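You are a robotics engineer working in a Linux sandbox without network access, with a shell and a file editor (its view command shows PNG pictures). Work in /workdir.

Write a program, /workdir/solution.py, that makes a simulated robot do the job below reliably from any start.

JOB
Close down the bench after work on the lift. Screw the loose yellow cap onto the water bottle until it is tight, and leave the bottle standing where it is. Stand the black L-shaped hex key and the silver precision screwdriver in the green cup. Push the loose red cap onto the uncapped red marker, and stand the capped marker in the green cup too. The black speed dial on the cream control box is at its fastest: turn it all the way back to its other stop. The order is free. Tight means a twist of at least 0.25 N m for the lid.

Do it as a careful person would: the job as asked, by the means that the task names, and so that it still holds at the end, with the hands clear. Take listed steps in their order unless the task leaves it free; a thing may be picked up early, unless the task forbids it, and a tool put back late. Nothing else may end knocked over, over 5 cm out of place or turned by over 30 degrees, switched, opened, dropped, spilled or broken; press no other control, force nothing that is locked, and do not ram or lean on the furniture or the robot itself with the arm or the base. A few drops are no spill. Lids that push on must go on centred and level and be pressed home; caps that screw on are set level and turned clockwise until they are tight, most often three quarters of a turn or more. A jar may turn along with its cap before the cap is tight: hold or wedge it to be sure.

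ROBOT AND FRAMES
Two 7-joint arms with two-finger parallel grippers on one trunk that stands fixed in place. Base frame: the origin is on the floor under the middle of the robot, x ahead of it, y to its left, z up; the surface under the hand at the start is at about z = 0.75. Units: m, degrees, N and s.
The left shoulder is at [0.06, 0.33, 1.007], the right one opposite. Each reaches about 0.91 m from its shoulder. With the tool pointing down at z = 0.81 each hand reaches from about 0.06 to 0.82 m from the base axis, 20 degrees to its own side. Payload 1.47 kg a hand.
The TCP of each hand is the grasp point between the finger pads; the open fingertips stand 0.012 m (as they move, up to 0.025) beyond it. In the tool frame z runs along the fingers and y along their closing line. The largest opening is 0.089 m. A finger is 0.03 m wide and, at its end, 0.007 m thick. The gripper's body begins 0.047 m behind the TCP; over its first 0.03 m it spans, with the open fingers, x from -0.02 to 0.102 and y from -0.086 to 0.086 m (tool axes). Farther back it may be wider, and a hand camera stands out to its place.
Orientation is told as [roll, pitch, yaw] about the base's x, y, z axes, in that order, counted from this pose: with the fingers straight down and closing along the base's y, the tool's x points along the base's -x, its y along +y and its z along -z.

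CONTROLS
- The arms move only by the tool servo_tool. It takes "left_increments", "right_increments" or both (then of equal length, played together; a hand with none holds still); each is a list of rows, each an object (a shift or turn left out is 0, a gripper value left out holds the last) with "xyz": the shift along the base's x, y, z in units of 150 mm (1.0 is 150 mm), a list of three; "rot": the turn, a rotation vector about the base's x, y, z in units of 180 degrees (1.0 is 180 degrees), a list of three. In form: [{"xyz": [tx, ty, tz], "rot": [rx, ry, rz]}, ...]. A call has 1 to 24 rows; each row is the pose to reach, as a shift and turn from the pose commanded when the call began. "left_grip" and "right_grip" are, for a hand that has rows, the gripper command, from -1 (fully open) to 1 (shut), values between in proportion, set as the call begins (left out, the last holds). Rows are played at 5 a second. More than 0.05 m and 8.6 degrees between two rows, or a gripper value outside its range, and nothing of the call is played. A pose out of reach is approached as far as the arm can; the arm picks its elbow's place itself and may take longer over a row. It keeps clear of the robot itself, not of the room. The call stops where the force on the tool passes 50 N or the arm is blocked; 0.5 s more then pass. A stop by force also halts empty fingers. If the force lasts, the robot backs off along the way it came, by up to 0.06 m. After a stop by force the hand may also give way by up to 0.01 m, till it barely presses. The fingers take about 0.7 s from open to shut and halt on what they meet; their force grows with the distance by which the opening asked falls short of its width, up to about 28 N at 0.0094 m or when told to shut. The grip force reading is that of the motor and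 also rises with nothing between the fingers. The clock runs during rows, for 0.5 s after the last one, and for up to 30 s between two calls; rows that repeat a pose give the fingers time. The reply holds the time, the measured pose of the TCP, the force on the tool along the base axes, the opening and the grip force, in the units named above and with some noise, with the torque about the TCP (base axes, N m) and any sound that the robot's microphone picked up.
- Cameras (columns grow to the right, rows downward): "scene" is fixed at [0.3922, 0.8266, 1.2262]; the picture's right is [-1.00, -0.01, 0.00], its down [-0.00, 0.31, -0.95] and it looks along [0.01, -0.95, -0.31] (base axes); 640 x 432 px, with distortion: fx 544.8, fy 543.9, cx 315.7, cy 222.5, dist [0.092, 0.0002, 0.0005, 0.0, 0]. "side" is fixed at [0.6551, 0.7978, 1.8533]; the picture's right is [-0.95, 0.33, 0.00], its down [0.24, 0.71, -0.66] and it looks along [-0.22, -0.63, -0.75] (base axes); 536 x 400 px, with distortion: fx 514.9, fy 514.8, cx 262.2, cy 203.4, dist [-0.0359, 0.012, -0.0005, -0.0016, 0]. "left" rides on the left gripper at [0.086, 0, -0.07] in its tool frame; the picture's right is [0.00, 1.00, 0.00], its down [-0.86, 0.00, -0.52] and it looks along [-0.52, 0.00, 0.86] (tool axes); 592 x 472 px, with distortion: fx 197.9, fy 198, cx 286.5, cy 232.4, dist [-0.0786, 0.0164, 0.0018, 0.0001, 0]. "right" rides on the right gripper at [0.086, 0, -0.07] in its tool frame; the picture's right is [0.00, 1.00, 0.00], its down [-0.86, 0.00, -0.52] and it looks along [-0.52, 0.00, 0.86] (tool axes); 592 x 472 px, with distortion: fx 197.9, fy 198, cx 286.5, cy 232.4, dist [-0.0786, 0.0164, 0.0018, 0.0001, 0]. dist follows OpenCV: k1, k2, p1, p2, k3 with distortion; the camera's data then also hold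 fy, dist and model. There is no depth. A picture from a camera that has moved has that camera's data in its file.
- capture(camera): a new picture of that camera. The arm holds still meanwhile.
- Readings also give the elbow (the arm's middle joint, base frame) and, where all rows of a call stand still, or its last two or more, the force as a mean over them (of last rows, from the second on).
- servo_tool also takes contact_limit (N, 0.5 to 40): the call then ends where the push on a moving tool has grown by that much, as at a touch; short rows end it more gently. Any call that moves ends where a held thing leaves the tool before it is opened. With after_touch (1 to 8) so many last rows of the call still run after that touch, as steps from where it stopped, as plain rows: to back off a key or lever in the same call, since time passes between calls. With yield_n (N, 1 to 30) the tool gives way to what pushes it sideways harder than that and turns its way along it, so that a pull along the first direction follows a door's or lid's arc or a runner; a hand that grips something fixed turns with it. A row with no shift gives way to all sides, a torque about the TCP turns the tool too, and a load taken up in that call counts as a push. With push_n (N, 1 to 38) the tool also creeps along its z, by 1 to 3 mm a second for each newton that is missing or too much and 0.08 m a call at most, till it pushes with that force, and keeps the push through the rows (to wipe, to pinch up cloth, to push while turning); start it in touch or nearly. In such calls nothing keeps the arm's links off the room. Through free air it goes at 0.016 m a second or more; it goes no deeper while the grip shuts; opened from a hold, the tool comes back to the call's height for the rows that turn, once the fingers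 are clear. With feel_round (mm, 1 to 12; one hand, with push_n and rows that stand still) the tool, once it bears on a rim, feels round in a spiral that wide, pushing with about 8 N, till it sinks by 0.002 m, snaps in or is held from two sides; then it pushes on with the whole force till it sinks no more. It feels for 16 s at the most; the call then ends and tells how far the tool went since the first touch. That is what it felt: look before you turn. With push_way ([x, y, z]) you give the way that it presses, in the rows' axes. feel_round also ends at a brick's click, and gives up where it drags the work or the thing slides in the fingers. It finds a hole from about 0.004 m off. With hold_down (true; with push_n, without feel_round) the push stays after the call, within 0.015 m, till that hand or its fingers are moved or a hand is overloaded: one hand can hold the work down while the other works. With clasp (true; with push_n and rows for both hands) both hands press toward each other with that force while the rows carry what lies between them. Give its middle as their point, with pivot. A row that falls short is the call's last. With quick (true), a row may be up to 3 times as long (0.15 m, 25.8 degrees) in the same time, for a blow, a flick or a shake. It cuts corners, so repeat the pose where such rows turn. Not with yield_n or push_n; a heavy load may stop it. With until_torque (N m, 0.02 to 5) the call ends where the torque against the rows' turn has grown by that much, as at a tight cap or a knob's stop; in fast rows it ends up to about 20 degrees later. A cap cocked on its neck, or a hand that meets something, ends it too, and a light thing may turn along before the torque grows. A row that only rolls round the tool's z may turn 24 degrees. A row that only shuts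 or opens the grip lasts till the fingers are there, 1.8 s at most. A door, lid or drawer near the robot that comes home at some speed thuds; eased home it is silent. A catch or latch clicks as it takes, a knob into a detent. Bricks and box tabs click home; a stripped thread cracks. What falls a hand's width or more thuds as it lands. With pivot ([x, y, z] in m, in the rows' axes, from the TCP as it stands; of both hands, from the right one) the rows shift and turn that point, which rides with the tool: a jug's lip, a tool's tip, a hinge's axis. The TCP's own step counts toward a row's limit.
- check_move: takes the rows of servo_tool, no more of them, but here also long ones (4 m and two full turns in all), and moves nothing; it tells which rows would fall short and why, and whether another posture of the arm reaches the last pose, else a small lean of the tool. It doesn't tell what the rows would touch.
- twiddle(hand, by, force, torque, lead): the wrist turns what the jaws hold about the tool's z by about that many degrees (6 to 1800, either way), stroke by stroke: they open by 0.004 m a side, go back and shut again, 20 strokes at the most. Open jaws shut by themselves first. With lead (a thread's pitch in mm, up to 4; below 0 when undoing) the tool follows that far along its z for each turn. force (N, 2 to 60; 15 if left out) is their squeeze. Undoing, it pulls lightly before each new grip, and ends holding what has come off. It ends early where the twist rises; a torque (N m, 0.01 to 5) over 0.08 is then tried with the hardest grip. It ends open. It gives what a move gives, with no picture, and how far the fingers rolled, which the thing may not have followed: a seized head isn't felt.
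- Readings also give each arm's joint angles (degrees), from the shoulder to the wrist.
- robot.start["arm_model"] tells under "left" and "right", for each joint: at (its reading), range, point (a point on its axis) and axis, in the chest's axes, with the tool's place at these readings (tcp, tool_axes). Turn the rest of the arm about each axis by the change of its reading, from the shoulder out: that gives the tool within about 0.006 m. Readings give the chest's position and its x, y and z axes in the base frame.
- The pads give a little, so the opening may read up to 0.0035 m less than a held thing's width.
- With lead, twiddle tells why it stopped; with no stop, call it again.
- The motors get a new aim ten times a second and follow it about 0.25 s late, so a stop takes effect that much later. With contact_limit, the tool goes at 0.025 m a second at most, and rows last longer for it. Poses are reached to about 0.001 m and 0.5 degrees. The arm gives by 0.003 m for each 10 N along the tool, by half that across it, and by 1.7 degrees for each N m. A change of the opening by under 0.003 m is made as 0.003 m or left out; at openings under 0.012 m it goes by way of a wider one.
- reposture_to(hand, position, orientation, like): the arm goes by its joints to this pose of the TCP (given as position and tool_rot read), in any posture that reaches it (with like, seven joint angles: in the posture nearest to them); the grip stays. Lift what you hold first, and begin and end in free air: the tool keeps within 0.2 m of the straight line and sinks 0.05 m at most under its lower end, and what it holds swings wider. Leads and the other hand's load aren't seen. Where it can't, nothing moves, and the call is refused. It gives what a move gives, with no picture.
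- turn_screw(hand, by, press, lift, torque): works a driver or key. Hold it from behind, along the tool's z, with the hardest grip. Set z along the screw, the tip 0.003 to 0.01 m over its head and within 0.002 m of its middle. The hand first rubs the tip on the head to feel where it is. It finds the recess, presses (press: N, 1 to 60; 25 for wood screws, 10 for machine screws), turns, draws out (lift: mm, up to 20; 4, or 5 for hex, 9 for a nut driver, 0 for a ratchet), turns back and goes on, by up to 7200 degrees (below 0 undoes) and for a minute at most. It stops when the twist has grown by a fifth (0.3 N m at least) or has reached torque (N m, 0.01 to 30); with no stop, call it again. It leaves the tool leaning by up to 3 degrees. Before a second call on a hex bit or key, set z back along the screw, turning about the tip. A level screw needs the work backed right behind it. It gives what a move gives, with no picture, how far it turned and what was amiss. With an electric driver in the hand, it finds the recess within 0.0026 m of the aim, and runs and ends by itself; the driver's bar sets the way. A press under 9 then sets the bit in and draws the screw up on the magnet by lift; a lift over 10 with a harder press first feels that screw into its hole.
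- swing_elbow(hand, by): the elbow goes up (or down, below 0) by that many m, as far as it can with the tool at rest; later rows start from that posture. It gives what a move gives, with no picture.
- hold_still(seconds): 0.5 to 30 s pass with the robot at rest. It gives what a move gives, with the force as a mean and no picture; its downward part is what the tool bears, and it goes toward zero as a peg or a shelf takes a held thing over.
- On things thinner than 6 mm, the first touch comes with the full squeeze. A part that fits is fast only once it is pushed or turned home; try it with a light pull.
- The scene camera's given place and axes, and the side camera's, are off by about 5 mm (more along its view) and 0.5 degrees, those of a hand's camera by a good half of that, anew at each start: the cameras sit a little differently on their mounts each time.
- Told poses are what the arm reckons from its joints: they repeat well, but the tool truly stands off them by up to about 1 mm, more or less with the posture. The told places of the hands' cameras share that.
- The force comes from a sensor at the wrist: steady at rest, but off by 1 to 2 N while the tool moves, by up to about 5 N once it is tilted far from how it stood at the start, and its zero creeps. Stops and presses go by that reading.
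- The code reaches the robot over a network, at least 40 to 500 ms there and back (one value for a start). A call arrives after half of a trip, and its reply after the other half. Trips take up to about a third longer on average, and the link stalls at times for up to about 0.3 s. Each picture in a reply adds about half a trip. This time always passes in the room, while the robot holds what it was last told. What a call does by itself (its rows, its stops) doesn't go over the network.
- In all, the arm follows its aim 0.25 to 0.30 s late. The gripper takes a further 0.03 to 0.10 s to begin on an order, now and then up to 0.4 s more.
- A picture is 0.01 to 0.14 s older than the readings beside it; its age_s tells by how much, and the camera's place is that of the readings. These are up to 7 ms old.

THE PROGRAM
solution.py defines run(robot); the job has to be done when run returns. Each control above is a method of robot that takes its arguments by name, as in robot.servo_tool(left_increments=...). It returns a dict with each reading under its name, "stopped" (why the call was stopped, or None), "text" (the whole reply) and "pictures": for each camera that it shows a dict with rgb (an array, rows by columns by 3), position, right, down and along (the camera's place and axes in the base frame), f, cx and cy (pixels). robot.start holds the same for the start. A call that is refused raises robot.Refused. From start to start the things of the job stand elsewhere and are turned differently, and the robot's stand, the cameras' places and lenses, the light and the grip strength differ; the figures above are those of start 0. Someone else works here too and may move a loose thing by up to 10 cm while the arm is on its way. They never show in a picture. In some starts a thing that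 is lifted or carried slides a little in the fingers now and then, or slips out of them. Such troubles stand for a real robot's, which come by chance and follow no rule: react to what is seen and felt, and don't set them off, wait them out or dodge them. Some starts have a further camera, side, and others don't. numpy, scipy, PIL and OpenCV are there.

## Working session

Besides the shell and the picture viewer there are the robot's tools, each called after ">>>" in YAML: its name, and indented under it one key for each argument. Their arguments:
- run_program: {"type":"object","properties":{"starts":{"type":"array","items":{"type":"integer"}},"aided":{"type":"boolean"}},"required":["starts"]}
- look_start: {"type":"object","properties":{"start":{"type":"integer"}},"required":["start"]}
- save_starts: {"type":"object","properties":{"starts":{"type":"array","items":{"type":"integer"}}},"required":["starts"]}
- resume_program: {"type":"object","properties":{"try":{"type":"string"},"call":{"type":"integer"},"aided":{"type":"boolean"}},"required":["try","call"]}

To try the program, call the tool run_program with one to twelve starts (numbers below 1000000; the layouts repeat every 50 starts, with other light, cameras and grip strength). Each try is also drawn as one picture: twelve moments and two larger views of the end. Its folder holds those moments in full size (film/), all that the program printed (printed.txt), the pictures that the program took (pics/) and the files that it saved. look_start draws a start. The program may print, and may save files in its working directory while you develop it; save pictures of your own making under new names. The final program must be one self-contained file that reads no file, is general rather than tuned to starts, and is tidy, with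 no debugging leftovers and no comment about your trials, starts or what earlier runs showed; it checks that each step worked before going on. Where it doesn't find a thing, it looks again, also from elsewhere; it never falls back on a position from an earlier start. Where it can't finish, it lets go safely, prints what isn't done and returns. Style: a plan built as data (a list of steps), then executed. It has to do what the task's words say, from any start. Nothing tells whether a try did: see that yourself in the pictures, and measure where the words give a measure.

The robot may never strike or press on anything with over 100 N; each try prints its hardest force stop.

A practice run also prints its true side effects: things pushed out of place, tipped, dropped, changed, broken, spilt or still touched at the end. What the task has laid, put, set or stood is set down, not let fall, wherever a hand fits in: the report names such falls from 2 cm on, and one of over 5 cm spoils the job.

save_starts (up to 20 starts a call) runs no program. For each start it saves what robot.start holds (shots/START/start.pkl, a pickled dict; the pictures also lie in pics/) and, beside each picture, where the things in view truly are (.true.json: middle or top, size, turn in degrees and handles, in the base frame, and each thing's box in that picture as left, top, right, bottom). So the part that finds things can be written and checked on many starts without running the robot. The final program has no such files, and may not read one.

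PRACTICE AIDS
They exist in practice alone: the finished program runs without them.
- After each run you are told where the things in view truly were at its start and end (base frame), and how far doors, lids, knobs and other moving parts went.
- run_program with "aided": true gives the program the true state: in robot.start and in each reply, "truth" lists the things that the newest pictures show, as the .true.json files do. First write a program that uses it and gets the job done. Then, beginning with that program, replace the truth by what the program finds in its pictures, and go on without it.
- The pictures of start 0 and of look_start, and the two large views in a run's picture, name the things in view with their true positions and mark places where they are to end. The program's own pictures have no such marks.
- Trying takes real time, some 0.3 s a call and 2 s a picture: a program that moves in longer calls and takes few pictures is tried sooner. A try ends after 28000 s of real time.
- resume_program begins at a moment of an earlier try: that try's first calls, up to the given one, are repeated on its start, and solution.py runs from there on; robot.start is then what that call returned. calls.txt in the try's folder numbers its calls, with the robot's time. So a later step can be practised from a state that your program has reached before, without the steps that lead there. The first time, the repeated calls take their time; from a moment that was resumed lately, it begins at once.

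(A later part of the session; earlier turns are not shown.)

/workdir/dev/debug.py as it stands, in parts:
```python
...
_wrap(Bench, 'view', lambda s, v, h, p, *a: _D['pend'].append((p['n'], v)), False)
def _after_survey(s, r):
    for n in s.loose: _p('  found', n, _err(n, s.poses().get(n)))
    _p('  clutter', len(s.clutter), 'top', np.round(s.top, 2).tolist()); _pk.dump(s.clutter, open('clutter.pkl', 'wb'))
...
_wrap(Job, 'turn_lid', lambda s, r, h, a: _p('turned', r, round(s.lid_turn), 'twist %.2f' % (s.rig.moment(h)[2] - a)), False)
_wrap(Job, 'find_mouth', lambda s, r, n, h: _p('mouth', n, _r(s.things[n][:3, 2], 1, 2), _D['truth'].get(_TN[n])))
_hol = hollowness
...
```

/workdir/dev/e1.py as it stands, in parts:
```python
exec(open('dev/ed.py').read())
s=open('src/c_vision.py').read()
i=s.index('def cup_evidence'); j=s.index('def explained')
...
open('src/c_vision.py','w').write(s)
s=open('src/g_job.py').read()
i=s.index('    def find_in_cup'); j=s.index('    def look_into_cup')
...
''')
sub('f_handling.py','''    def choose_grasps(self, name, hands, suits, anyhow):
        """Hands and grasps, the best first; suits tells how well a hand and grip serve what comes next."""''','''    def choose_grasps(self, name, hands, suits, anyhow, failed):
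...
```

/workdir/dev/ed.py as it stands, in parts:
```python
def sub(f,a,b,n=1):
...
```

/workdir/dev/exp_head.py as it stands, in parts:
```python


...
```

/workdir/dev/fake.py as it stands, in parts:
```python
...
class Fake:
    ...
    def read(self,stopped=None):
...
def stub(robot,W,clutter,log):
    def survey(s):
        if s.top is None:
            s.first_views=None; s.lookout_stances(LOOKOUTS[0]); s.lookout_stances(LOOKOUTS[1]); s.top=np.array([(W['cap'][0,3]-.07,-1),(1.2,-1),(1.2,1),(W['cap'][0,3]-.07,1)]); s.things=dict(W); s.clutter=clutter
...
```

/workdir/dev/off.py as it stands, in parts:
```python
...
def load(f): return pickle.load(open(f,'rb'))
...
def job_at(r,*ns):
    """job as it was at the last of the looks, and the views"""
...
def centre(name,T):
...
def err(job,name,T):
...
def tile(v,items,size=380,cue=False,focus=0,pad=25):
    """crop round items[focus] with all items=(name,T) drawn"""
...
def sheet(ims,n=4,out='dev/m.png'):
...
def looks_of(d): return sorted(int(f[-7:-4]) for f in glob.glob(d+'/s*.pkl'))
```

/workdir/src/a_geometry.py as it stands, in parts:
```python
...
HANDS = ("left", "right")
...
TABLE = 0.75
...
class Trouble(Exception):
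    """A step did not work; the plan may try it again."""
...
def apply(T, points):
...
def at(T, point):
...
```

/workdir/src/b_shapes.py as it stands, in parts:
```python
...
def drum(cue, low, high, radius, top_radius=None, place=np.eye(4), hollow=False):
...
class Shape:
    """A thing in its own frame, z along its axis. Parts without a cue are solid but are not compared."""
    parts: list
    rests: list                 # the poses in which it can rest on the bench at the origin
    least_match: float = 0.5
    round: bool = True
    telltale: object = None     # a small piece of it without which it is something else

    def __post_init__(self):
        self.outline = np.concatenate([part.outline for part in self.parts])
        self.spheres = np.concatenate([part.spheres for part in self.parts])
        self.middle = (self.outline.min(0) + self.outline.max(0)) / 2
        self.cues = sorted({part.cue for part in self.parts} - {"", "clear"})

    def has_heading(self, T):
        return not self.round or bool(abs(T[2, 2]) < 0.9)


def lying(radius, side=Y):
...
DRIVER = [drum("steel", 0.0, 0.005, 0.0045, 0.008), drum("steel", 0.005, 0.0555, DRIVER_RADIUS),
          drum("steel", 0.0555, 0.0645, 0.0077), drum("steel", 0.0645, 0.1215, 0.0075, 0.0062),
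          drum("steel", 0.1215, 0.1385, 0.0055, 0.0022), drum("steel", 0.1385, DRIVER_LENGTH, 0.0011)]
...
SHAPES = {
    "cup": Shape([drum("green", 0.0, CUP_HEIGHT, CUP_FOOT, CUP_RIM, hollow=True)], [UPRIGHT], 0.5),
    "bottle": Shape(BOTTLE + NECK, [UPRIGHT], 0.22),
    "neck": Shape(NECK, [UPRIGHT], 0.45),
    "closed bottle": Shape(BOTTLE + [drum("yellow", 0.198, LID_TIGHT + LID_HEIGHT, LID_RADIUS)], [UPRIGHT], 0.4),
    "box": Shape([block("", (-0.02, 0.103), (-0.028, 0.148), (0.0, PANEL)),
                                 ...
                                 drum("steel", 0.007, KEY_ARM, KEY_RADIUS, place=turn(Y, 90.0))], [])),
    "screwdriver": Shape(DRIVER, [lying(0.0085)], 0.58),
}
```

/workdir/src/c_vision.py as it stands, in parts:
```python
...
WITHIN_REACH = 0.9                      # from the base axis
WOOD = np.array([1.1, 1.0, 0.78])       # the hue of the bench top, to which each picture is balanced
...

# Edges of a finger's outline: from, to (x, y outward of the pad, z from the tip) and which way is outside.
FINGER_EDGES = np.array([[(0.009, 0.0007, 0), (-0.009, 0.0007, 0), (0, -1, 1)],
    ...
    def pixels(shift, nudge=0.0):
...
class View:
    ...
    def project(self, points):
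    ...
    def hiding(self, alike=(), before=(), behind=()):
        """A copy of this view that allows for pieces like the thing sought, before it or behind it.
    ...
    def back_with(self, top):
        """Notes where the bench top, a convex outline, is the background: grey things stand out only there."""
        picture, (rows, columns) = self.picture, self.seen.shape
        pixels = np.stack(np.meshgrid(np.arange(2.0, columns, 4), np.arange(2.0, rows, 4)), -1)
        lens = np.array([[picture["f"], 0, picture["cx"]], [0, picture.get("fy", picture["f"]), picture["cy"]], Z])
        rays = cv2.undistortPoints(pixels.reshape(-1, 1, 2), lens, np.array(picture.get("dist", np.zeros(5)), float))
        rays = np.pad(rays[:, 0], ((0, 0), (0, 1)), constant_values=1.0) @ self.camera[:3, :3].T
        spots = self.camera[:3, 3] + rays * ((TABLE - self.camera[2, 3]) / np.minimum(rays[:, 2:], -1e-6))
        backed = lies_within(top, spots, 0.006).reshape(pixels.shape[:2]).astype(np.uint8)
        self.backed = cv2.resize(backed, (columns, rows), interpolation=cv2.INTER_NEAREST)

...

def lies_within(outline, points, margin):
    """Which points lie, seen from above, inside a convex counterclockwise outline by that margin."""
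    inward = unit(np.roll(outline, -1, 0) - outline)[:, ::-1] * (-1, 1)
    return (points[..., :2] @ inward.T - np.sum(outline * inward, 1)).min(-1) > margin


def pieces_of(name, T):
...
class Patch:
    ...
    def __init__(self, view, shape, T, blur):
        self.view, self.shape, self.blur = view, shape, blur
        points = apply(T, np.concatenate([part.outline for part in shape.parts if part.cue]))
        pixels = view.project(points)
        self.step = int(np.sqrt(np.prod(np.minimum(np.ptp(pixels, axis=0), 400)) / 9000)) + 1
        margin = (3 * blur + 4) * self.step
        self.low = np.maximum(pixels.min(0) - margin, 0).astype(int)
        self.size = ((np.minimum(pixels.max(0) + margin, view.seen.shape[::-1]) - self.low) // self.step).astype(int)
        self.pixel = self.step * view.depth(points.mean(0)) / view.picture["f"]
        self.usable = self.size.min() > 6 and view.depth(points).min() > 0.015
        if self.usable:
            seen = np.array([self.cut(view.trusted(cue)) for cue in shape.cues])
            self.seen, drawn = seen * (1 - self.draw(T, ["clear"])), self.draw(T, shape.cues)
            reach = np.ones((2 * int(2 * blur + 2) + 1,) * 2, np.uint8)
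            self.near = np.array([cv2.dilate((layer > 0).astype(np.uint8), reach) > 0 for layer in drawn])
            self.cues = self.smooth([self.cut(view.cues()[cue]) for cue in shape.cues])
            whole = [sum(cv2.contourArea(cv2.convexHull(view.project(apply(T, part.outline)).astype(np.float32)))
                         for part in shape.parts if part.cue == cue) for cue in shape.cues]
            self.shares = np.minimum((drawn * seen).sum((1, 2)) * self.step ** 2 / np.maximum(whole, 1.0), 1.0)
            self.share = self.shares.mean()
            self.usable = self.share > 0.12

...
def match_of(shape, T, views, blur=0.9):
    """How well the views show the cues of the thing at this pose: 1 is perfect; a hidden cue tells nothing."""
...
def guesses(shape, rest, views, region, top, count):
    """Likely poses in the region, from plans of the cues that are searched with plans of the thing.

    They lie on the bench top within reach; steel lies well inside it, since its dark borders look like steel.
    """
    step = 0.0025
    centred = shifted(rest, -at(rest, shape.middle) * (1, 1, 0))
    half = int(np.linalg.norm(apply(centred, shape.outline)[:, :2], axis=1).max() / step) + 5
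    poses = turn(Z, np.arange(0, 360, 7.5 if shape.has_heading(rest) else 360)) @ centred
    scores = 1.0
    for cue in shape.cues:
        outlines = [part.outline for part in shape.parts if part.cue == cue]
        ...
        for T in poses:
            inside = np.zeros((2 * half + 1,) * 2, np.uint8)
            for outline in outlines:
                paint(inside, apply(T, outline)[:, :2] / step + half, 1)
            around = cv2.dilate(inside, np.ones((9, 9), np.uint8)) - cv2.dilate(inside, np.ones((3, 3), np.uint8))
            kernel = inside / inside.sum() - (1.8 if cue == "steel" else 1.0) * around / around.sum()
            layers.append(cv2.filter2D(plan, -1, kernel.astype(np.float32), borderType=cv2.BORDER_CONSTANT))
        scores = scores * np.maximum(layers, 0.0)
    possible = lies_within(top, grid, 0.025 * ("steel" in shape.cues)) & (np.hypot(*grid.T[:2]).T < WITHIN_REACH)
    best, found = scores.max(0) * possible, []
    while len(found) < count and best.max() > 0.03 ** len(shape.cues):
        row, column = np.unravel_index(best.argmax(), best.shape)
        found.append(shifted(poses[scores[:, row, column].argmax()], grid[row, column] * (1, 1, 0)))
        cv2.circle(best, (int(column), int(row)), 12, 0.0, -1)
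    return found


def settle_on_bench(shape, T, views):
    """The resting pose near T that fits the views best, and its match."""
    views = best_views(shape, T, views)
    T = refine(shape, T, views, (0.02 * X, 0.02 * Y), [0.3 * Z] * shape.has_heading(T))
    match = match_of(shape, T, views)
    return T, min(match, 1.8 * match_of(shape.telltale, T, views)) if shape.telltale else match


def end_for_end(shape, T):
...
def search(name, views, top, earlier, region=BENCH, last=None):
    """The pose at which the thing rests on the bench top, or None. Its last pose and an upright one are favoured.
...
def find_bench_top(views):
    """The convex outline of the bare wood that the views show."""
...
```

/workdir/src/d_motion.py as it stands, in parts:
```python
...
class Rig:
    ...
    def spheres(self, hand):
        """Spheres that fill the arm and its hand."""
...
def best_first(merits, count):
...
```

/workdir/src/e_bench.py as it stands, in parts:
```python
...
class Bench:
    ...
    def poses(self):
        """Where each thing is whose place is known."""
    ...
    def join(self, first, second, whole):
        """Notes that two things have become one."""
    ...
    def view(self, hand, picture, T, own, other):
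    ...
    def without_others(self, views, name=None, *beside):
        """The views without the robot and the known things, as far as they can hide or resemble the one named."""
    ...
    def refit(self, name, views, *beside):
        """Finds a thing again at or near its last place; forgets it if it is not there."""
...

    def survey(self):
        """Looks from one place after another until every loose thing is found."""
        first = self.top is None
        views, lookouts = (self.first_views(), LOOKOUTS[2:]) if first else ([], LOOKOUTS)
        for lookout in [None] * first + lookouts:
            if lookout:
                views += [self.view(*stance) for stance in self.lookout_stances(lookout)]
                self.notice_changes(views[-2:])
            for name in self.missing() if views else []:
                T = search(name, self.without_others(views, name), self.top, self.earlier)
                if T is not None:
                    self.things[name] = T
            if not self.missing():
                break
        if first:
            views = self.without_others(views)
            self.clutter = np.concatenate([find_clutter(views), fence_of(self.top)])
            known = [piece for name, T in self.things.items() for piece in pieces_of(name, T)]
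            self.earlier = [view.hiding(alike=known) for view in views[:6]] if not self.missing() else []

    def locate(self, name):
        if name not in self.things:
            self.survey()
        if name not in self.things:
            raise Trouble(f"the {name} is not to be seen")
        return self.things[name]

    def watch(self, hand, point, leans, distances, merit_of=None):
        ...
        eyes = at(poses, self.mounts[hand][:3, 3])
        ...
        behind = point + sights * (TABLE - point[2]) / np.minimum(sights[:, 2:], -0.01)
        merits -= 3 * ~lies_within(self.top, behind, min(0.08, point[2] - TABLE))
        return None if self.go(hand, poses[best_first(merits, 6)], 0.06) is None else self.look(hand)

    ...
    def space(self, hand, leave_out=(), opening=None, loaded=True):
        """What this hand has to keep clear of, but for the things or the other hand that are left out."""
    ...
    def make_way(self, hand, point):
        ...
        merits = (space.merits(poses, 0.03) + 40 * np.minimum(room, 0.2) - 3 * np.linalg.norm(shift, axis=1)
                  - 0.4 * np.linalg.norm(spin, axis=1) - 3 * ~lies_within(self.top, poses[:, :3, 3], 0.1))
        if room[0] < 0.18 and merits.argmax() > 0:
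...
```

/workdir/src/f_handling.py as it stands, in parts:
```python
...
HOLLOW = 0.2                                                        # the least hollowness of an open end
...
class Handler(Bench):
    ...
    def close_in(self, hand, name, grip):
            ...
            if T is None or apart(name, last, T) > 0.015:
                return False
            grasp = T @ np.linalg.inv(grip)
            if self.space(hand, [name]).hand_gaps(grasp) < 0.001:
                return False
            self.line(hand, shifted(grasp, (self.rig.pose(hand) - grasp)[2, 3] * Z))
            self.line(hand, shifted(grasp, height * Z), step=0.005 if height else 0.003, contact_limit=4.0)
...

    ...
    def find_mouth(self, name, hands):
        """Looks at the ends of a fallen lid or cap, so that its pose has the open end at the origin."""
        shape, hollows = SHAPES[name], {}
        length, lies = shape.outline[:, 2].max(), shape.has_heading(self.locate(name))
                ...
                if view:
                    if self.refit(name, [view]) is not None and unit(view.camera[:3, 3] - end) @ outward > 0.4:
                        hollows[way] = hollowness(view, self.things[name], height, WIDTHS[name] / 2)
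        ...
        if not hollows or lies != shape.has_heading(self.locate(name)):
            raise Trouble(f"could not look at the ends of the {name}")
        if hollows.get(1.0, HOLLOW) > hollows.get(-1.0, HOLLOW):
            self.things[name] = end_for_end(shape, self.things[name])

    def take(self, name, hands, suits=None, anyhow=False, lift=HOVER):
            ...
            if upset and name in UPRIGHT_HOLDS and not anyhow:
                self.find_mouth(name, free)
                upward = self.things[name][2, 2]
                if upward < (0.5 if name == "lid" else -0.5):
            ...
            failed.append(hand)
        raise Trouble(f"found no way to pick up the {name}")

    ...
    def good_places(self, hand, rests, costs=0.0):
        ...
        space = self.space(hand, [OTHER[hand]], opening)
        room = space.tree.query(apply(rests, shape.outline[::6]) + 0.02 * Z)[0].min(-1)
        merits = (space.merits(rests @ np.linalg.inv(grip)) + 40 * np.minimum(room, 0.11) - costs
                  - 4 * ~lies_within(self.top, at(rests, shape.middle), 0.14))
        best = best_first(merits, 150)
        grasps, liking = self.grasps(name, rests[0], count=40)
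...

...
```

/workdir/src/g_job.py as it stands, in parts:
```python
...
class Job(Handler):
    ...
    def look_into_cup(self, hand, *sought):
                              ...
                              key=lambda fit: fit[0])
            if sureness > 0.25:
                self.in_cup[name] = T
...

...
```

```bash
cd /workdir && cat > /tmp/p.py <<'EOF'
exec(open('dev/ed.py').read())
sub('b_shapes.py','''    "screwdriver": Shape(DRIVER, [lying(0.0085)], 0.58),''','''    "screwdriver": Shape(DRIVER, [lying(0.0085)], 0.54,
                         telltale=Shape([drum("pale", 0.002, 0.0555, 0.0075), drum("pale", 0.0645, 0.1215, 0.007, 0.006),
                                         drum("pale", 0.1215, 0.1385, 0.0055, 0.0022)], [])),''')
sub('b_shapes.py','''# a small piece of it without which it is something else''','''# the pieces of it without which it is something else''')
sub('c_vision.py','''    return T, min(match, 1.8 * match_of(shape.telltale, T, views)) if shape.telltale else match''',
'''    return T, np.sqrt(match * match_of(shape.telltale, T, views)) if shape.telltale else match''')
sub('c_vision.py','''            whole = [sum(cv2.contourArea(cv2.convexHull(view.project(apply(T, part.outline)).astype(np.float32)))
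                         for part in shape.parts if part.cue == cue) for cue in shape.cues]
''','''            outlines = [[view.project(apply(T, part.outline)) for part in shape.parts if part.cue == cue]
                        for cue in shape.cues]
            whole = [min(sum(map(area_of, parts)), area_of(np.concatenate(parts))) for parts in outlines]
''')
sub('c_vision.py','''# Edges of a finger's outline''','''def area_of(pixels):
    return cv2.contourArea(cv2.convexHull(pixels.astype(np.float32)))


# Edges of a finger's outline''')
sub('c_vision.py','''        backed = lies_within(top, spots, 0.006).reshape(pixels.shape[:2]).astype(np.uint8)
        self.backed = cv2.resize(backed, (columns, rows), interpolation=cv2.INTER_NEAREST)''',
'''        inside = np.maximum(inset(top, spots), -0.1).reshape(pixels.shape[:2])
        self.backed = (cv2.resize(inside, (columns, rows)) > 0.001).astype(np.uint8)''')
sub('c_vision.py','''def lies_within(outline, points, margin):
    """Which points lie, seen from above, inside a convex counterclockwise outline by that margin."""''','''def inset(outline, points):
    """How far the points lie, seen from above, inside a convex counterclockwise outline."""''')
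sub('c_vision.py','''np.sum(outline * inward, 1)).min(-1) > margin''','''np.sum(outline * inward, 1)).min(-1)''')
sub('c_vision.py','''    They lie on the bench top within reach; steel lies well inside it, since its dark borders look like steel.''',
'''    They lie on the bench top within reach; steel keeps away from its ends, where dark things look like steel.''')
sub('c_vision.py','''    possible = lies_within(top, grid, 0.025 * ("steel" in shape.cues)) & (np.hypot(*grid.T[:2]).T < WITHIN_REACH)
    best, found = scores.max(0) * possible, []''','''    room = np.minimum(*(inset(top, grid + side * 0.025 * ("steel" in shape.cues) * Y) for side in (-1, 1)))
    best, found = scores.max(0) * (room > -0.005) * (np.hypot(*grid.T[:2]).T < WITHIN_REACH), []''')
sub('e_bench.py','''3 * ~lies_within(self.top, behind, min(0.08, point[2] - TABLE))''','''3 * (inset(self.top, behind) < min(0.08, point[2] - TABLE))''')
sub('e_bench.py','''3 * ~lies_within(self.top, poses[:, :3, 3], 0.1))''','''3 * (inset(self.top, poses[:, :3, 3]) < 0.1))''')
sub('f_handling.py','''        room = space.tree.query(apply(rests, shape.outline[::6]) + 0.02 * Z)[0].min(-1)
        merits = (space.merits(rests @ np.linalg.inv(grip)) + 40 * np.minimum(room, 0.11) - costs
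                  - 4 * ~lies_within(self.top, at(rests, shape.middle), 0.14))
        best = best_first(merits, 150)''','''        outlines = apply(rests, shape.outline[::6])
        room, from_edge = space.tree.query(outlines + 0.02 * Z)[0].min(-1), inset(self.top, outlines).min(-1)
        merits = (space.merits(rests @ np.linalg.inv(grip)) + 40 * np.minimum(room, 0.11)
                  + 50 * np.minimum(from_edge, 0.1) - costs)
        best = best_first(np.where(from_edge > 0.02, merits, -np.inf), 150)''')
sub('e_bench.py','''    def survey(self):
        """Looks from one place after another until every loose thing is found."""''','''    def survey(self, lookalike=()):
        """Looks from one place after another until every loose thing is found, but not in the look-alike pieces."""''')
sub('e_bench.py','''                T = search(name, self.without_others(views, name), self.top, self.earlier)
                if T is not None:
                    self.things[name] = T
''','''                clear = [view.hiding(alike=lookalike) for view in self.without_others(views, name)]
                T = search(name, clear, self.top, self.earlier)
                if T is not None:
                    self.things[name] = T
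                if T is not None and not self.earlier:
                    own = cKDTree(apply(T, SHAPES[name].spheres[:, :3]))
                    self.clutter = self.clutter[own.query(self.clutter)[0] > 0.025]
''')
sub('e_bench.py','''    def locate(self, name):''','''    def look_elsewhere(self, name):
        """Takes a thing that can't be got at for a look-alike, if it is then found in another place."""
        last, self.earlier = self.locate(name), []
        del self.things[name]
        self.survey(pieces_of(name, last))
        self.things.setdefault(name, last)

    def locate(self, name):''')
sub('f_handling.py','''        """Looks at the ends of a fallen lid or cap, so that its pose has the open end at the origin."""
        shape, hollows = SHAPES[name], {}''','''        """Looks at the ends of a fallen lid or cap and gives its pose the open end at the origin; False if unsure."""
        shape, hollows, views = SHAPES[name], {}, []''')
sub('f_handling.py','''                    if self.refit(name, [view]) is not None and unit''','''                    views.append(view)
                    if self.refit(name, views) is not None and unit''')
sub('f_handling.py','''            raise Trouble(f"could not look at the ends of the {name}")
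        if hollows.get(1.0, HOLLOW) > hollows.get(-1.0, HOLLOW):
            self.things[name] = end_for_end(shape, self.things[name])
''','''            return False
        if hollows.get(1.0, HOLLOW) > hollows.get(-1.0, HOLLOW):
            self.things[name] = end_for_end(shape, self.things[name])
        return True
''')
sub('f_handling.py','''                self.find_mouth(name, free)
                upward''','''                if not self.find_mouth(name, free):
                    continue
                upward''')
sub('f_handling.py','''        raise Trouble(f"found no way to pick up the {name}")''','''        self.look_elsewhere(name)
        raise Trouble(f"found no way to pick up the {name}")''')
sub('g_job.py','''            if sureness > 0.25:''','''            if sureness > (0.25 if name in self.in_cup else 0.35):''')
EOF
python /tmp/p.py; grep -n lies_within src/* dev/fake.py dev/debug.py; sed -i 's/def survey(s):/def survey(s,*a):/' dev/fake.py; sed -i "s/_wrap(Job, 'find_mouth', lambda s, r, n, h: _p('mouth', n,/_wrap(Job, 'find_mouth', lambda s, r, n, h: _p('mouth', r, n,/; s/def _after_survey(s, r):/def _after_survey(s, r, *a):/" dev/debug.py; ./build.sh dev
cat > dev/surv.py <<'EOF'
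"""Offline re-run of the first survey on stored runs; also the best look-alike of each thing."""
exec(open('dev/off.py').read())
runs=sys.argv[1:]
for r in runs:
    ns=[n for n in looks_of('runs/'+r) if n not in (0,900)]
    first=[0,900]+ns[:4]
    ds=[load(f'runs/{r}/s%03d.pkl'%n) for n in first+ns[4:6]]
    job,_=job_at(r,ns[4]); job.things={}; job.held={}; job.in_cup={}; job.earlier=[]; job.wood=dict.fromkeys(HANDS,WOOD)
    job.truth={}
    for d in ds[:6]: job.truth.update(d['truth'])
    job.top=None; views=[job.view(*d['stance']) for d in ds[:6]]
    job.top=find_bench_top(job.without_others(views))
    for v in views: v.back_with(job.top)
    out=[]
    for name in job.loose:
        vs=job.without_others(views,name); T=search(name,vs,job.top,[])
        if T is None: out.append(name[:3]+' NONE'); continue
        job.things[name]=T; e=err(job,name,T); e=-1 if e is None else np.linalg.norm(e[:2])
        s='%s %.2f%s'%(name[:3],settle_on_bench(SHAPES[name],T,vs)[1],' ERR%.0f'%e if e>6 else ' ?'*int(e<0))
        if name in ('screwdriver','key','lid','cap'):
            hv=[v.hiding(alike=pieces_of(name,T)) for v in vs]; lm=SHAPES[name].least_match; SHAPES[name].least_match=0.3
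            F=search(name,hv,job.top,[]); SHAPES[name].least_match=lm
            if F is not None: s+='(%.2f@%d,%d)'%(settle_on_bench(SHAPES[name],F,hv)[1],*(100*centre(name,F)[:2]))
        out.append(s)
    print(r,' '.join(out),flush=True)
EOF
(python dev/surv.py $(ls runs | grep "^029") 026_start1 026_start11 026_start13 026_start6 > dev/f1.txt 2>&1 & python dev/surv.py $(ls runs | grep "^027") 026_start7 026_start8 > dev/f2.txt 2>&1; wait); cat dev/f1.txt dev/f2.txt
```

```text
src/g_job.py:323:        merits = -0.02 * abs(askew) - 8 * points[:, 2] - 1.5 * markers[:, 2, 2] - 2 * ~lies_within(self.top, points, 0.14)
029_start22 cup 0.91 box 0.68 bot 0.48 mar 0.65 lid 0.93(0.57@43,-60) cap 0.79 scr 0.77 key 0.73
029_start23 cup 0.91 box 0.67 bot 0.52 mar 0.60 lid 0.93(0.68@48,-59) cap 0.79 scr 0.63 key 0.76(0.34@57,-59)
029_start24 cup 0.91 box 0.71 bot 0.38 mar 0.64 lid 0.91(0.58@42,-60) cap 0.85 scr 0.69 ERR33 key 0.81
029_start25 cup 0.96 box 0.69 bot 0.58 ERR6 mar 0.74 lid 0.93(0.66@48,-54) cap 0.81 scr 0.67 key 0.79(0.39@48,9)
029_start26 cup 0.94 box 0.69 bot 0.56 mar 0.65 lid 0.92(0.57@43,-60) cap 0.83 scr 0.70 key 0.74
029_start27 cup 0.91 box 0.78 bot 0.55 mar 0.63 lid 0.93(0.55@37,-60) cap 0.79 scr 0.73 key 0.61
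029_start28 cup 0.91 box 0.70 bot 0.60 mar 0.57 lid 0.92 cap 0.82 scr 0.70(0.32@90,16) key 0.77(0.53@49,0)
029_start29 cup 0.91 box 0.70 bot 0.56 mar 0.70 lid 0.93(0.53@42,-60) cap 0.84 scr 0.68 key 0.82(0.42@44,4)
026_start1 cup 0.93 box 0.68 bot 0.53 mar 0.60 lid 0.92 cap 0.80 scr 0.78 key 0.81(0.39@49,0)
026_start11 cup 0.92 box 0.71 bot 0.65 mar 0.59 lid 0.93 cap 0.86 scr 0.69(0.29@87,15) key 0.79(0.35@72,0)
026_start13 cup 0.93 box 0.71 bot 0.39 mar 0.71 lid 0.92 cap 0.84 scr 0.64(0.31@87,15) key 0.70(0.42@43,0)
026_start6 cup 0.90 box 0.70 bot 0.57 mar 0.62 lid 0.90 cap 0.82 scr 0.61(0.29@87,15) key 0.75(0.40@44,0)
027_start10 cup 0.91 box 0.71 bot 0.55 mar 0.55 lid 0.91(0.57@43,-56) cap 0.82 scr 0.69 key 0.75
027_start12 cup 0.90 box 0.67 bot 0.63 mar 0.61 lid 0.92(0.59@43,-60) cap 0.81 scr 0.69 key 0.80
027_start14 cup 0.91 box 0.69 bot 0.51 mar 0.62 lid 0.91(0.58@37,-55) cap 0.74 scr 0.72 key 0.74(0.43@39,9)
027_start15 cup 0.90 box 0.79 bot 0.49 mar 0.64 lid 0.91 cap 0.84 scr 0.73 key 0.74(0.39@39,0)
027_start16 cup 0.90 box 0.67 bot 0.46 mar 0.62 lid 0.92(0.67@48,-59) cap 0.80 scr 0.66 key 0.78(0.40@49,4)
027_start17 cup 0.94 box 0.68 bot 0.49 mar 0.58 lid 0.92(0.60@48,-60) cap 0.82 scr 0.70 key 0.78(0.34@48,4)
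027_start18 cup 0.91 box 0.68 bot 0.54 mar 0.58 lid 0.90 cap 0.80 scr 0.68(0.29@87,15) key 0.76(0.41@44,0)
027_start19 cup 0.94 box 0.68 bot 0.53 mar 0.71 lid 0.94(0.57@48,-60) cap 0.83 scr 0.71 key 0.80(0.41@49,4)
027_start20 cup 0.94 box 0.70 bot 0.50 mar 0.64 lid 0.92(0.64@43,-59) cap 0.80 scr 0.76 key 0.81(0.38@44,4)
027_start21 cup 0.93 box 0.67 bot 0.47 ERR9 mar 0.59 lid 0.93(0.57@42,-60) cap 0.82 scr 0.66 key 0.81(0.41@44,4)
026_start7 cup 0.87 box 0.75 bot 0.46 mar 0.60 lid 0.92(0.59@38,-55) cap 0.80 scr 0.72 key 0.75
026_start8 cup 0.87 box 0.78 bot 0.47 mar 0.59 lid 0.92 cap 0.79 scr 0.67(0.31@81,15) key 0.82(0.02@87,9)
```

```bash
cd /workdir && sed -n 286,358p src/g_job.py
```

```text
        for _ in range(4):
            last = self.locate("box")
            hand, (paths, _, rolls) = max(((hand, self.dial_strokes(hand)) for hand in HANDS),
                                          key=lambda choice: max(choice[1][1], default=-np.inf))
            self.make_way(OTHER[hand], last[:3, 3])
            k = self.go(hand, shifted(paths[:, 0], 0.04 * Z), 0.03,
                        lambda k: np.array([*paths[k], shifted(paths[k, -1], 0.04 * Z)]))
            if k is None:
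                break
            planned = self.dial
            if not self.read_dial(hand) or abs(self.dial - planned) > 10:
                continue
            path, roll = self.things["box"] @ np.linalg.inv(last) @ paths[k], np.radians(rolls[k])
            self.line(hand, shifted(path[0], 0.02 * Z), 0.02)
            if not self.line(hand, path[0], step=0.003, contact_limit=3.0):
                self.fingers(hand, DIAL_WIDTH * np.cos(roll) + 0.011 * np.sin(roll) + 0.0015)
                self.play(hand, path[1:], until_torque=0.3)
                self.release(hand, 0.011)
            self.shift(hand, 0.04 * Z)
            self.fingers(hand, 0.04)
            if self.read_dial(hand) and self.dial > DIAL_SWING - 7:
                return
        raise Trouble("the dial did not get to its slow stop")

    # ---- the marker

    def meetings(self, marker_hand, cap_hand, count=2500):
        """Poses of the two hands, low over bare bench, with the cap home on the marker; the best first."""
        grips = [np.linalg.inv(self.held[hand][1]) for hand in (marker_hand, cap_hand)]
        side, rise, spin, askew = self.random.uniform((15, 5, -180, -25), (165, 70, 180, 25), (count, 4)).T
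        axes = heading(side * SIDE[cap_hand]) * np.cos(np.radians(rise))[:, None] + np.sin(np.radians(rise))[:, None] * Z
        points = self.random.uniform((0.42, -0.28, 0.86), (0.62, 0.28, 1.1), (count, 3))
        joint = frame(points, axes, X)
        cameras = [bearing(at(grip, self.mounts[marker_hand][:3, 3])) for grip in grips]
        quarter = cameras[0] - cameras[1] + self.random.choice((-90.0, 90.0), count) + askew
        markers = joint @ turn(Z, spin) @ pose(-BARREL_END * Z) @ grips[0]
        caps = joint @ turn(Z, spin + quarter) @ grips[1]
        merits = -0.02 * abs(askew) - 8 * points[:, 2] - 1.5 * markers[:, 2, 2] - 2 * ~lies_within(self.top, points, 0.14)
        for name in set(TALL) & set(self.things):
            merits += 15 * np.minimum(np.linalg.norm((points - self.things[name][:3, 3])[:, :2], axis=1), 0.13)
        for hand, poses in ((marker_hand, markers), (cap_hand, caps), (cap_hand, shifted(caps, 0.05 * axes)),
                            (marker_hand, markers @ pose(-0.06 * Z)), (cap_hand, caps @ pose(-0.06 * Z))):
            usable = np.isfinite(merits)
            merits[usable] += self.space(hand, [OTHER[hand], "marker", "cap"]).merits(poses[usable], 0.035) * 0.6
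        best = best_first(merits, 60)
        if len(best):
            arms = [np.concatenate([moved_spheres(poses[best], gripper_spheres(WIDTHS["cap"])),
                                    self.rig.arms[hand].link_spheres(self.rig.arms[hand].solve(poses[best])[0])], 1)
                    for hand, poses in ((marker_hand, markers), (cap_hand, caps))]
            room = least_gap(*arms)
            merits[best] += np.where(room > 0.008, 100 * np.minimum(room, 0.025), -np.inf)
        best = best[best_first(merits[best], 5)]
        return markers[best], caps[best], axes[best]

    def look_at_cap(self, marker_hand, cap_hand, afresh):
        """The poses of marker and cap. Each hand's view tells how far the cap's mouth is beside the marker's neck."""
        views = [self.look(marker_hand), self.look(cap_hand)]
        for hand, name in ((marker_hand, "marker"), (cap_hand, "cap")):
            clear = self.without_others(views, name)
            if afresh or match_of(SHAPES[name], self.carried(hand), clear) < 0.6:
                if self.refit_load(hand, views) < 0.7 * SHAPES[name].least_match:
                    raise Trouble(f"the {name} is not to be seen in the hand")
        marker, cap = self.carried(marker_hand), self.carried(cap_hand)
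        asides = np.array([unit(np.cross(marker[:3, 2], cap[:3, 3] - view.camera[:3, 3])) for view in views])
        offsets = [(seen_aside(view, cap, (0.002, 0.008), PEN_RADIUS, aside),
                    seen_aside(view, marker, (0.096, 0.106), NECK_RADIUS, aside)) for view, aside in zip(views, asides)]
        offsets = [0.0 if None in pair else pair[0] - pair[1] for pair in offsets]
        return marker, shifted(cap, np.linalg.pinv(asides, 0.2) @ offsets)

    def aim_cap(self, marker_hand, cap_hand):
        """Holds the cap in line with the marker, its mouth a little before the tip."""
        for looks in range(6):
            marker, cap = self.look_at_cap(marker_hand, cap_hand, afresh=looks == 0)
```

```bash
cd /workdir && dev/S 029_start22 029_start25 029_start26 029_start28 | cut -c1-150; W=170 dev/L 029_start28 "stand_in_cup capped" 70
```

```text
== 029_start22
 40 94 . l 17 rows {} -> [660,447.9,1034.6] op 0.0 F [0.1,-0.4,0.8] M [0.05,0.05,-0.01] stopped in row 6 (left
 41 98 TROUBLE the lid slipped from the fingers
 44 99 lid on neck None (true [0.654,0.452,0.827])
 75 158 set_down left
103 211 set_down right
157 316 lid on neck at [556,176,963] err [-0.7,0.4,-0.1] tilt 0/0
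168 338 turned True 264 twist 0.42
178 356 dial True -36.0
186 370 dial True 32.0
203 407 TROUBLE the key slipped from the fingers
208 413 NO ROUTE right 1
350 690 END wall 771 cpu 79
== 029_start25
 47 102 sits False [0.6,-0.2,213] tilt 0.4
 54 114 lid on neck at [464,30,964] err [-0.4,0.2,0.6] tilt 0/1
 66 140 turned True 264 twist 0.41
 75 156 dial True -37.0
 83 170 dial True 31.0
100 207 . l 24 rows {} -> [573.7,349.3,944.8] op 0.0 F [0.1,0,-0.1] M [0,0.02,0] stopped in row 16 (left hand)
101 210 TROUBLE the key slipped from the fingers
153 320 TROUBLE the screwdriver slipped from the fingers
214 443 set_down left
281 577 END wall 631 cpu 81
== 029_start26
 54 101 lid on neck at [412,-42,963] err [0.5,-0.2,0.1] tilt 0/0
 66 126 turned True 265 twist 0.44
 75 142 dial True -34.0
 83 156 dial True 33.0
161 334 . r 5 rows {} -> [406.5,50,851.3] op 0.0 F [0.3,0.5,0.1] M [-0.06,0.05,-0.05] stopped in row 5 (right 
162 338 TROUBLE the marker slipped from the fingers
255 511 END wall 611 cpu 77
== 029_start28
 27 72 TROUBLE the lid slipped from the fingers
 85 182 sits False [-0,0.2,212.7] tilt 0.1
 92 195 lid on neck at [613,43,963] err [0.1,-2.3,-0.2] tilt 1/0
104 222 turned True 267 twist 0.43
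115 246 dial True -38.0
123 260 dial True 33.0
131 278 refit key None (true [0.449,0.337,0.752])
146 307 refit key None (true [0.449,0.337,0.752])
161 336 refit key None (true [0.449,0.337,0.752])
176 364 refit key None (true [0.449,0.337,0.752])
197 403 slide left
324 662 TROUBLE the capped marker is not in the cup
351 732 END wall 801 cpu 88
300  611 stand_in_cup capped marker
300  611  aim_over_cup left
307  626  load capped marker match 0.62 at [597,233,993] err [-0,14.8,-3.8] tilt 21/4 grip [-40.6,-0.1,134.5] [0.36,-0,-0.93]
307  626  refit cup at [610,228,800] err [0.5,-3.3,0] tilt 0/0
314  645  check_in_cup capped marker left
318  652  refit cup at [610,231,800] err [0.8,0.5,0] tilt 0/0
318  652  in cup capped marker sure -0.80 at [603,217,812] err [55.5,58.8,53.3] tilt 3/90
318  652  in cup screwdriver sure 0.38 at [612,253,838] err [-0.4,-0.2,-1.9] tilt 14/75
318  652  in cup key sure 0.53 at [597,222,798] err [0.3,1.4,-0.8] tilt 19/72
318  652  survey
324  662  TROUBLE the capped marker is not in the cup
324  662 recover
324  662 stand_in_cup capped marker
324  662  take capped marker
328  684  close_in left capped marker
329  684  refit capped marker at [547,157,759] err [-0.4,-0.5,0] dyaw 179.2
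332  688  refit capped marker at [547,157,759] err [-0.1,-0.5,0] dyaw 179.2
335  694  . l 1 rows {left_grip: 1.0} -> [523.6,91.1,782.6] op 20.1 F [0.1,-0.3,0.6] M [-0.02,-0.02,0] 
336  696  aim_over_cup left
339  702  load capped marker match 0.85 at [618,217,996] err [0.5,0.7,0.2] tilt 11/9 grip [69.5,-0.7,111.7] [-0.68,0.01,-0.73]
339  702  refit cup at [610,233,800] err [1.1,2.7,0] tilt 0/0
343  716  . l 14 rows {cl: 2.0} -> [607.6,232.8,885.7] op 20.1 F [0,-0.5,1.9] M [0.15,0.02,0.05] ST13 the force  []
346  720  check_in_cup capped marker left
349  725  refit cup at [610,231,800] err [1.2,0.7,0] tilt 0/0
349  725  in cup capped marker sure 0.75 at [614,221,811] err [-0.8,6.6,-1.8] tilt 21/15
349  725  in cup screwdriver sure 0.48 at [616,252,838] err [0.3,0.9,-0.9] tilt 13/72
349  725  in cup key sure 0.02 at [597,222,798] err [4.1,0.4,-1.9] tilt 20/74
349  725 withdraw
351  732 END wall 801 cpu 88
```

```bash
cd /workdir && sed -i 's/ - 2 \* ~lies_within(self.top, points, 0.14)/ - 2 * (inset(self.top, points) < 0.14)/' src/g_job.py && W=170 dev/L 029_start28 "cap_marker" 40; cat runs/029_start28/calls.txt | sed -n '300,316p' | cut -c1-200; cat > dev/t6.py <<'EOF'
exec(open('dev/off.py').read())
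r='029_start28'; ims=[]
ns=[n for n in looks_of('runs/'+r) if n not in (0,900)]; print(ns)
for n in (131,146):
    job,vs=job_at(r,n); name='key'; shape=SHAPES[name]; vs=job.without_others(vs,name); T=job.things[name]
    U,m=settle_on_bench(shape,T,vs); print(n,m,match_of(shape,U,vs),match_of(shape.telltale,U,vs),err(job,name,U))
    ims+=[tile(vs[0],[(name,T),(name,U)],400),tile(vs[0],[(name,U)],400,cue=True)]
for n in [k for k in ns if 296<=k<=316]:
    job,vs=job_at(r,n); P=job.poses(); print(n,job.truth.get('permanent marker'))
    if 'capped marker' in P: ims+=[tile(vs[0],[('capped marker',P['capped marker']),('cup',P['cup'])],400,pad=70)]
sheet(ims,4)
EOF
python dev/t6.py
```

```text
253  525 cap_marker
253  525  take marker
257  536  close_in right marker
258  536  refit marker at [500,-0,759] err [0.8,-0.1,0] dyaw -0.2
261  541  refit marker at [435,16,759] err [-0.4,-0,0] dyaw 0.4
264  547  close_in right marker
265  547  refit marker at [436,16,759] err [0.6,-0.4,0] dyaw 0.4
268  551  refit marker at [436,16,759] err [1.1,-0.1,0] dyaw 0.4
271  557  . r 1 rows {right_grip: 1.0} -> [415.9,16.1,778.9] op 17.5 F [-0.4,0.2,-0.2] M [-0.04,-0.06,0.01] 
272  558  take cap
276  567  close_in left cap
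277  567  refit cap at [420,161,773] err [0,-0,0] tilt 0/0
280  571  refit cap at [420,161,773] err [0.1,0,0] tilt 0/0
283  577  . l 1 rows {left_grip: 1.0} -> [420,161.3,797.4] op 17.5 F [0.1,-0.4,0.2] M [0.07,0.01,0.01] 
290  592  load marker match 0.73 at [596,-142,836] err [0.2,0.2,1] tilt 25/24 grip [-40.7,-0.1,13.6] [0.99,0,0.15]
290  592  load cap match 0.88 at [592,-96,939] err [-0,0.4,-0.2] tilt 26/25 grip [-1.1,-0.2,47.1] [0.06,0,-1]
290  592  cap in marker frame [2.3,0.9,148.8] [-0.051,0.002,0.999]
293  595  cap in marker frame [0.2,-0,125.3] [0,-0.001,1]
294  597  push_cap right left
294  597  gap 36.1
295  603  . l 21 rows {cl: 4.0} -> [593.8,-111.3,906.1] op 17.5 F [-0.6,-0.1,1.4] M [0.15,0.01,0.04] ST21 the force  []
295  603  gap 0.8
296  605  . l 10 rows {push_n: 22,push_way: [0.03,-0.43,-0.9]} -> [597.7,-120.8,893.1] op 17.5 F [-6,8.5,17.8] M [0.16,0.28,-0.05] None snap []
298  605  load marker match 0.63 at [600,-154,825] err [-0.1,0.3,1.8] tilt 26/25 grip [-40.5,0.1,14.6] [0.99,-0,0.13]
298  605  load cap match 0.83 at [600,-131,871] err [1,0.4,0.1] tilt 26/25 grip [-1.2,-0.1,47.2] [0.06,0,-1]
298  605  cap in marker frame [-1.4,-0.3,87.7] [0.011,-0.006,1]
298  605  gap -1.3
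298  605  keep_capped_marker right left
300  611 stand_in_cup capped marker
300  611  aim_over_cup left
307  626  load capped marker match 0.62 at [597,233,993] err [-0,14.8,-3.8] tilt 21/4 grip [-40.6,-0.1,134.5] [0.36,-0,-0.93]
307  626  refit cup at [610,228,800] err [0.5,-3.3,0] tilt 0/0
314  645  check_in_cup capped marker left
318  652  refit cup at [610,231,800] err [0.8,0.5,0] tilt 0/0
318  652  in cup capped marker sure -0.80 at [603,217,812] err [55.5,58.8,53.3] tilt 3/90
318  652  in cup screwdriver sure 0.38 at [612,253,838] err [-0.4,-0.2,-1.9] tilt 14/75
318  652  in cup key sure 0.53 at [597,222,798] err [0.3,1.4,-0.8] tilt 19/72
318  652  survey
324  662  TROUBLE the capped marker is not in the cup
324  662 recover
300 610.6 s servo_tool
301 611.5 s check_move
302 617.2 s servo_tool
303 618.8 s servo_tool
304 619.2 s check_move
305 624.8 s servo_tool
306 625.8 s servo_tool
307 626.1 s capture
308 628.1 s servo_tool
309 633.8 s servo_tool
310 636.7 s servo_tool
311 640.3 s servo_tool
312 640.5 s capture
313 641.9 s servo_tool
314 644.9 s servo_tool
315 645.3 s check_move
316 651.3 s servo_tool
[4, 8, 11, 14, 19, 22, 31, 34, 37, 40, 45, 51, 54, 67, 69, 76, 77, 79, 80, 82, 83, 87, 88, 91, 92, 115, 123, 128, 131, 135, 138, 143, 146, 150, 153, 158, 161, 165, 168, 173, 176, 180, 183, 188, 191, 203, 207, 210, 219, 223, 229, 233, 236, 243, 247, 253, 258, 261, 265, 268, 277, 280, 289, 290, 292, 293, 297, 298, 307, 312, 318, 321, 324, 329, 332, 339, 344, 349]
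131 0.47240699458597457 0.7414261071265167 0.3009988 [0.6, -1.3, 0.8]
146 0.4685145993248463 0.7292584880089928 0.3009988 [0.2, -1.0, 0.8]
297 {'name': 'permanent marker', 'centre': [0.6, -0.154, 0.823], 'size': [0.018, 0.018, 0.118], 'yaw': 88.0, 'tilt': 25, 'foot_top_z': [0.766, 0.881]}
298 {'name': 'permanent marker', 'centre': [0.6, -0.154, 0.823], 'size': [0.018, 0.018, 0.118], 'yaw': 88.0, 'tilt': 25, 'foot_top_z': [0.766, 0.881]}
307 {'name': 'permanent marker', 'centre': [0.597, 0.218, 0.997], 'size': [0.018, 0.018, 0.118], 'yaw': -27.0, 'tilt': 4, 'foot_top_z': [0.937, 1.056]}
312 {'name': 'permanent marker', 'centre': [0.599, 0.201, 0.816], 'size': [0.018, 0.018, 0.118], 'yaw': -27.0, 'tilt': 15, 'foot_top_z': [0.756, 0.876]}
```

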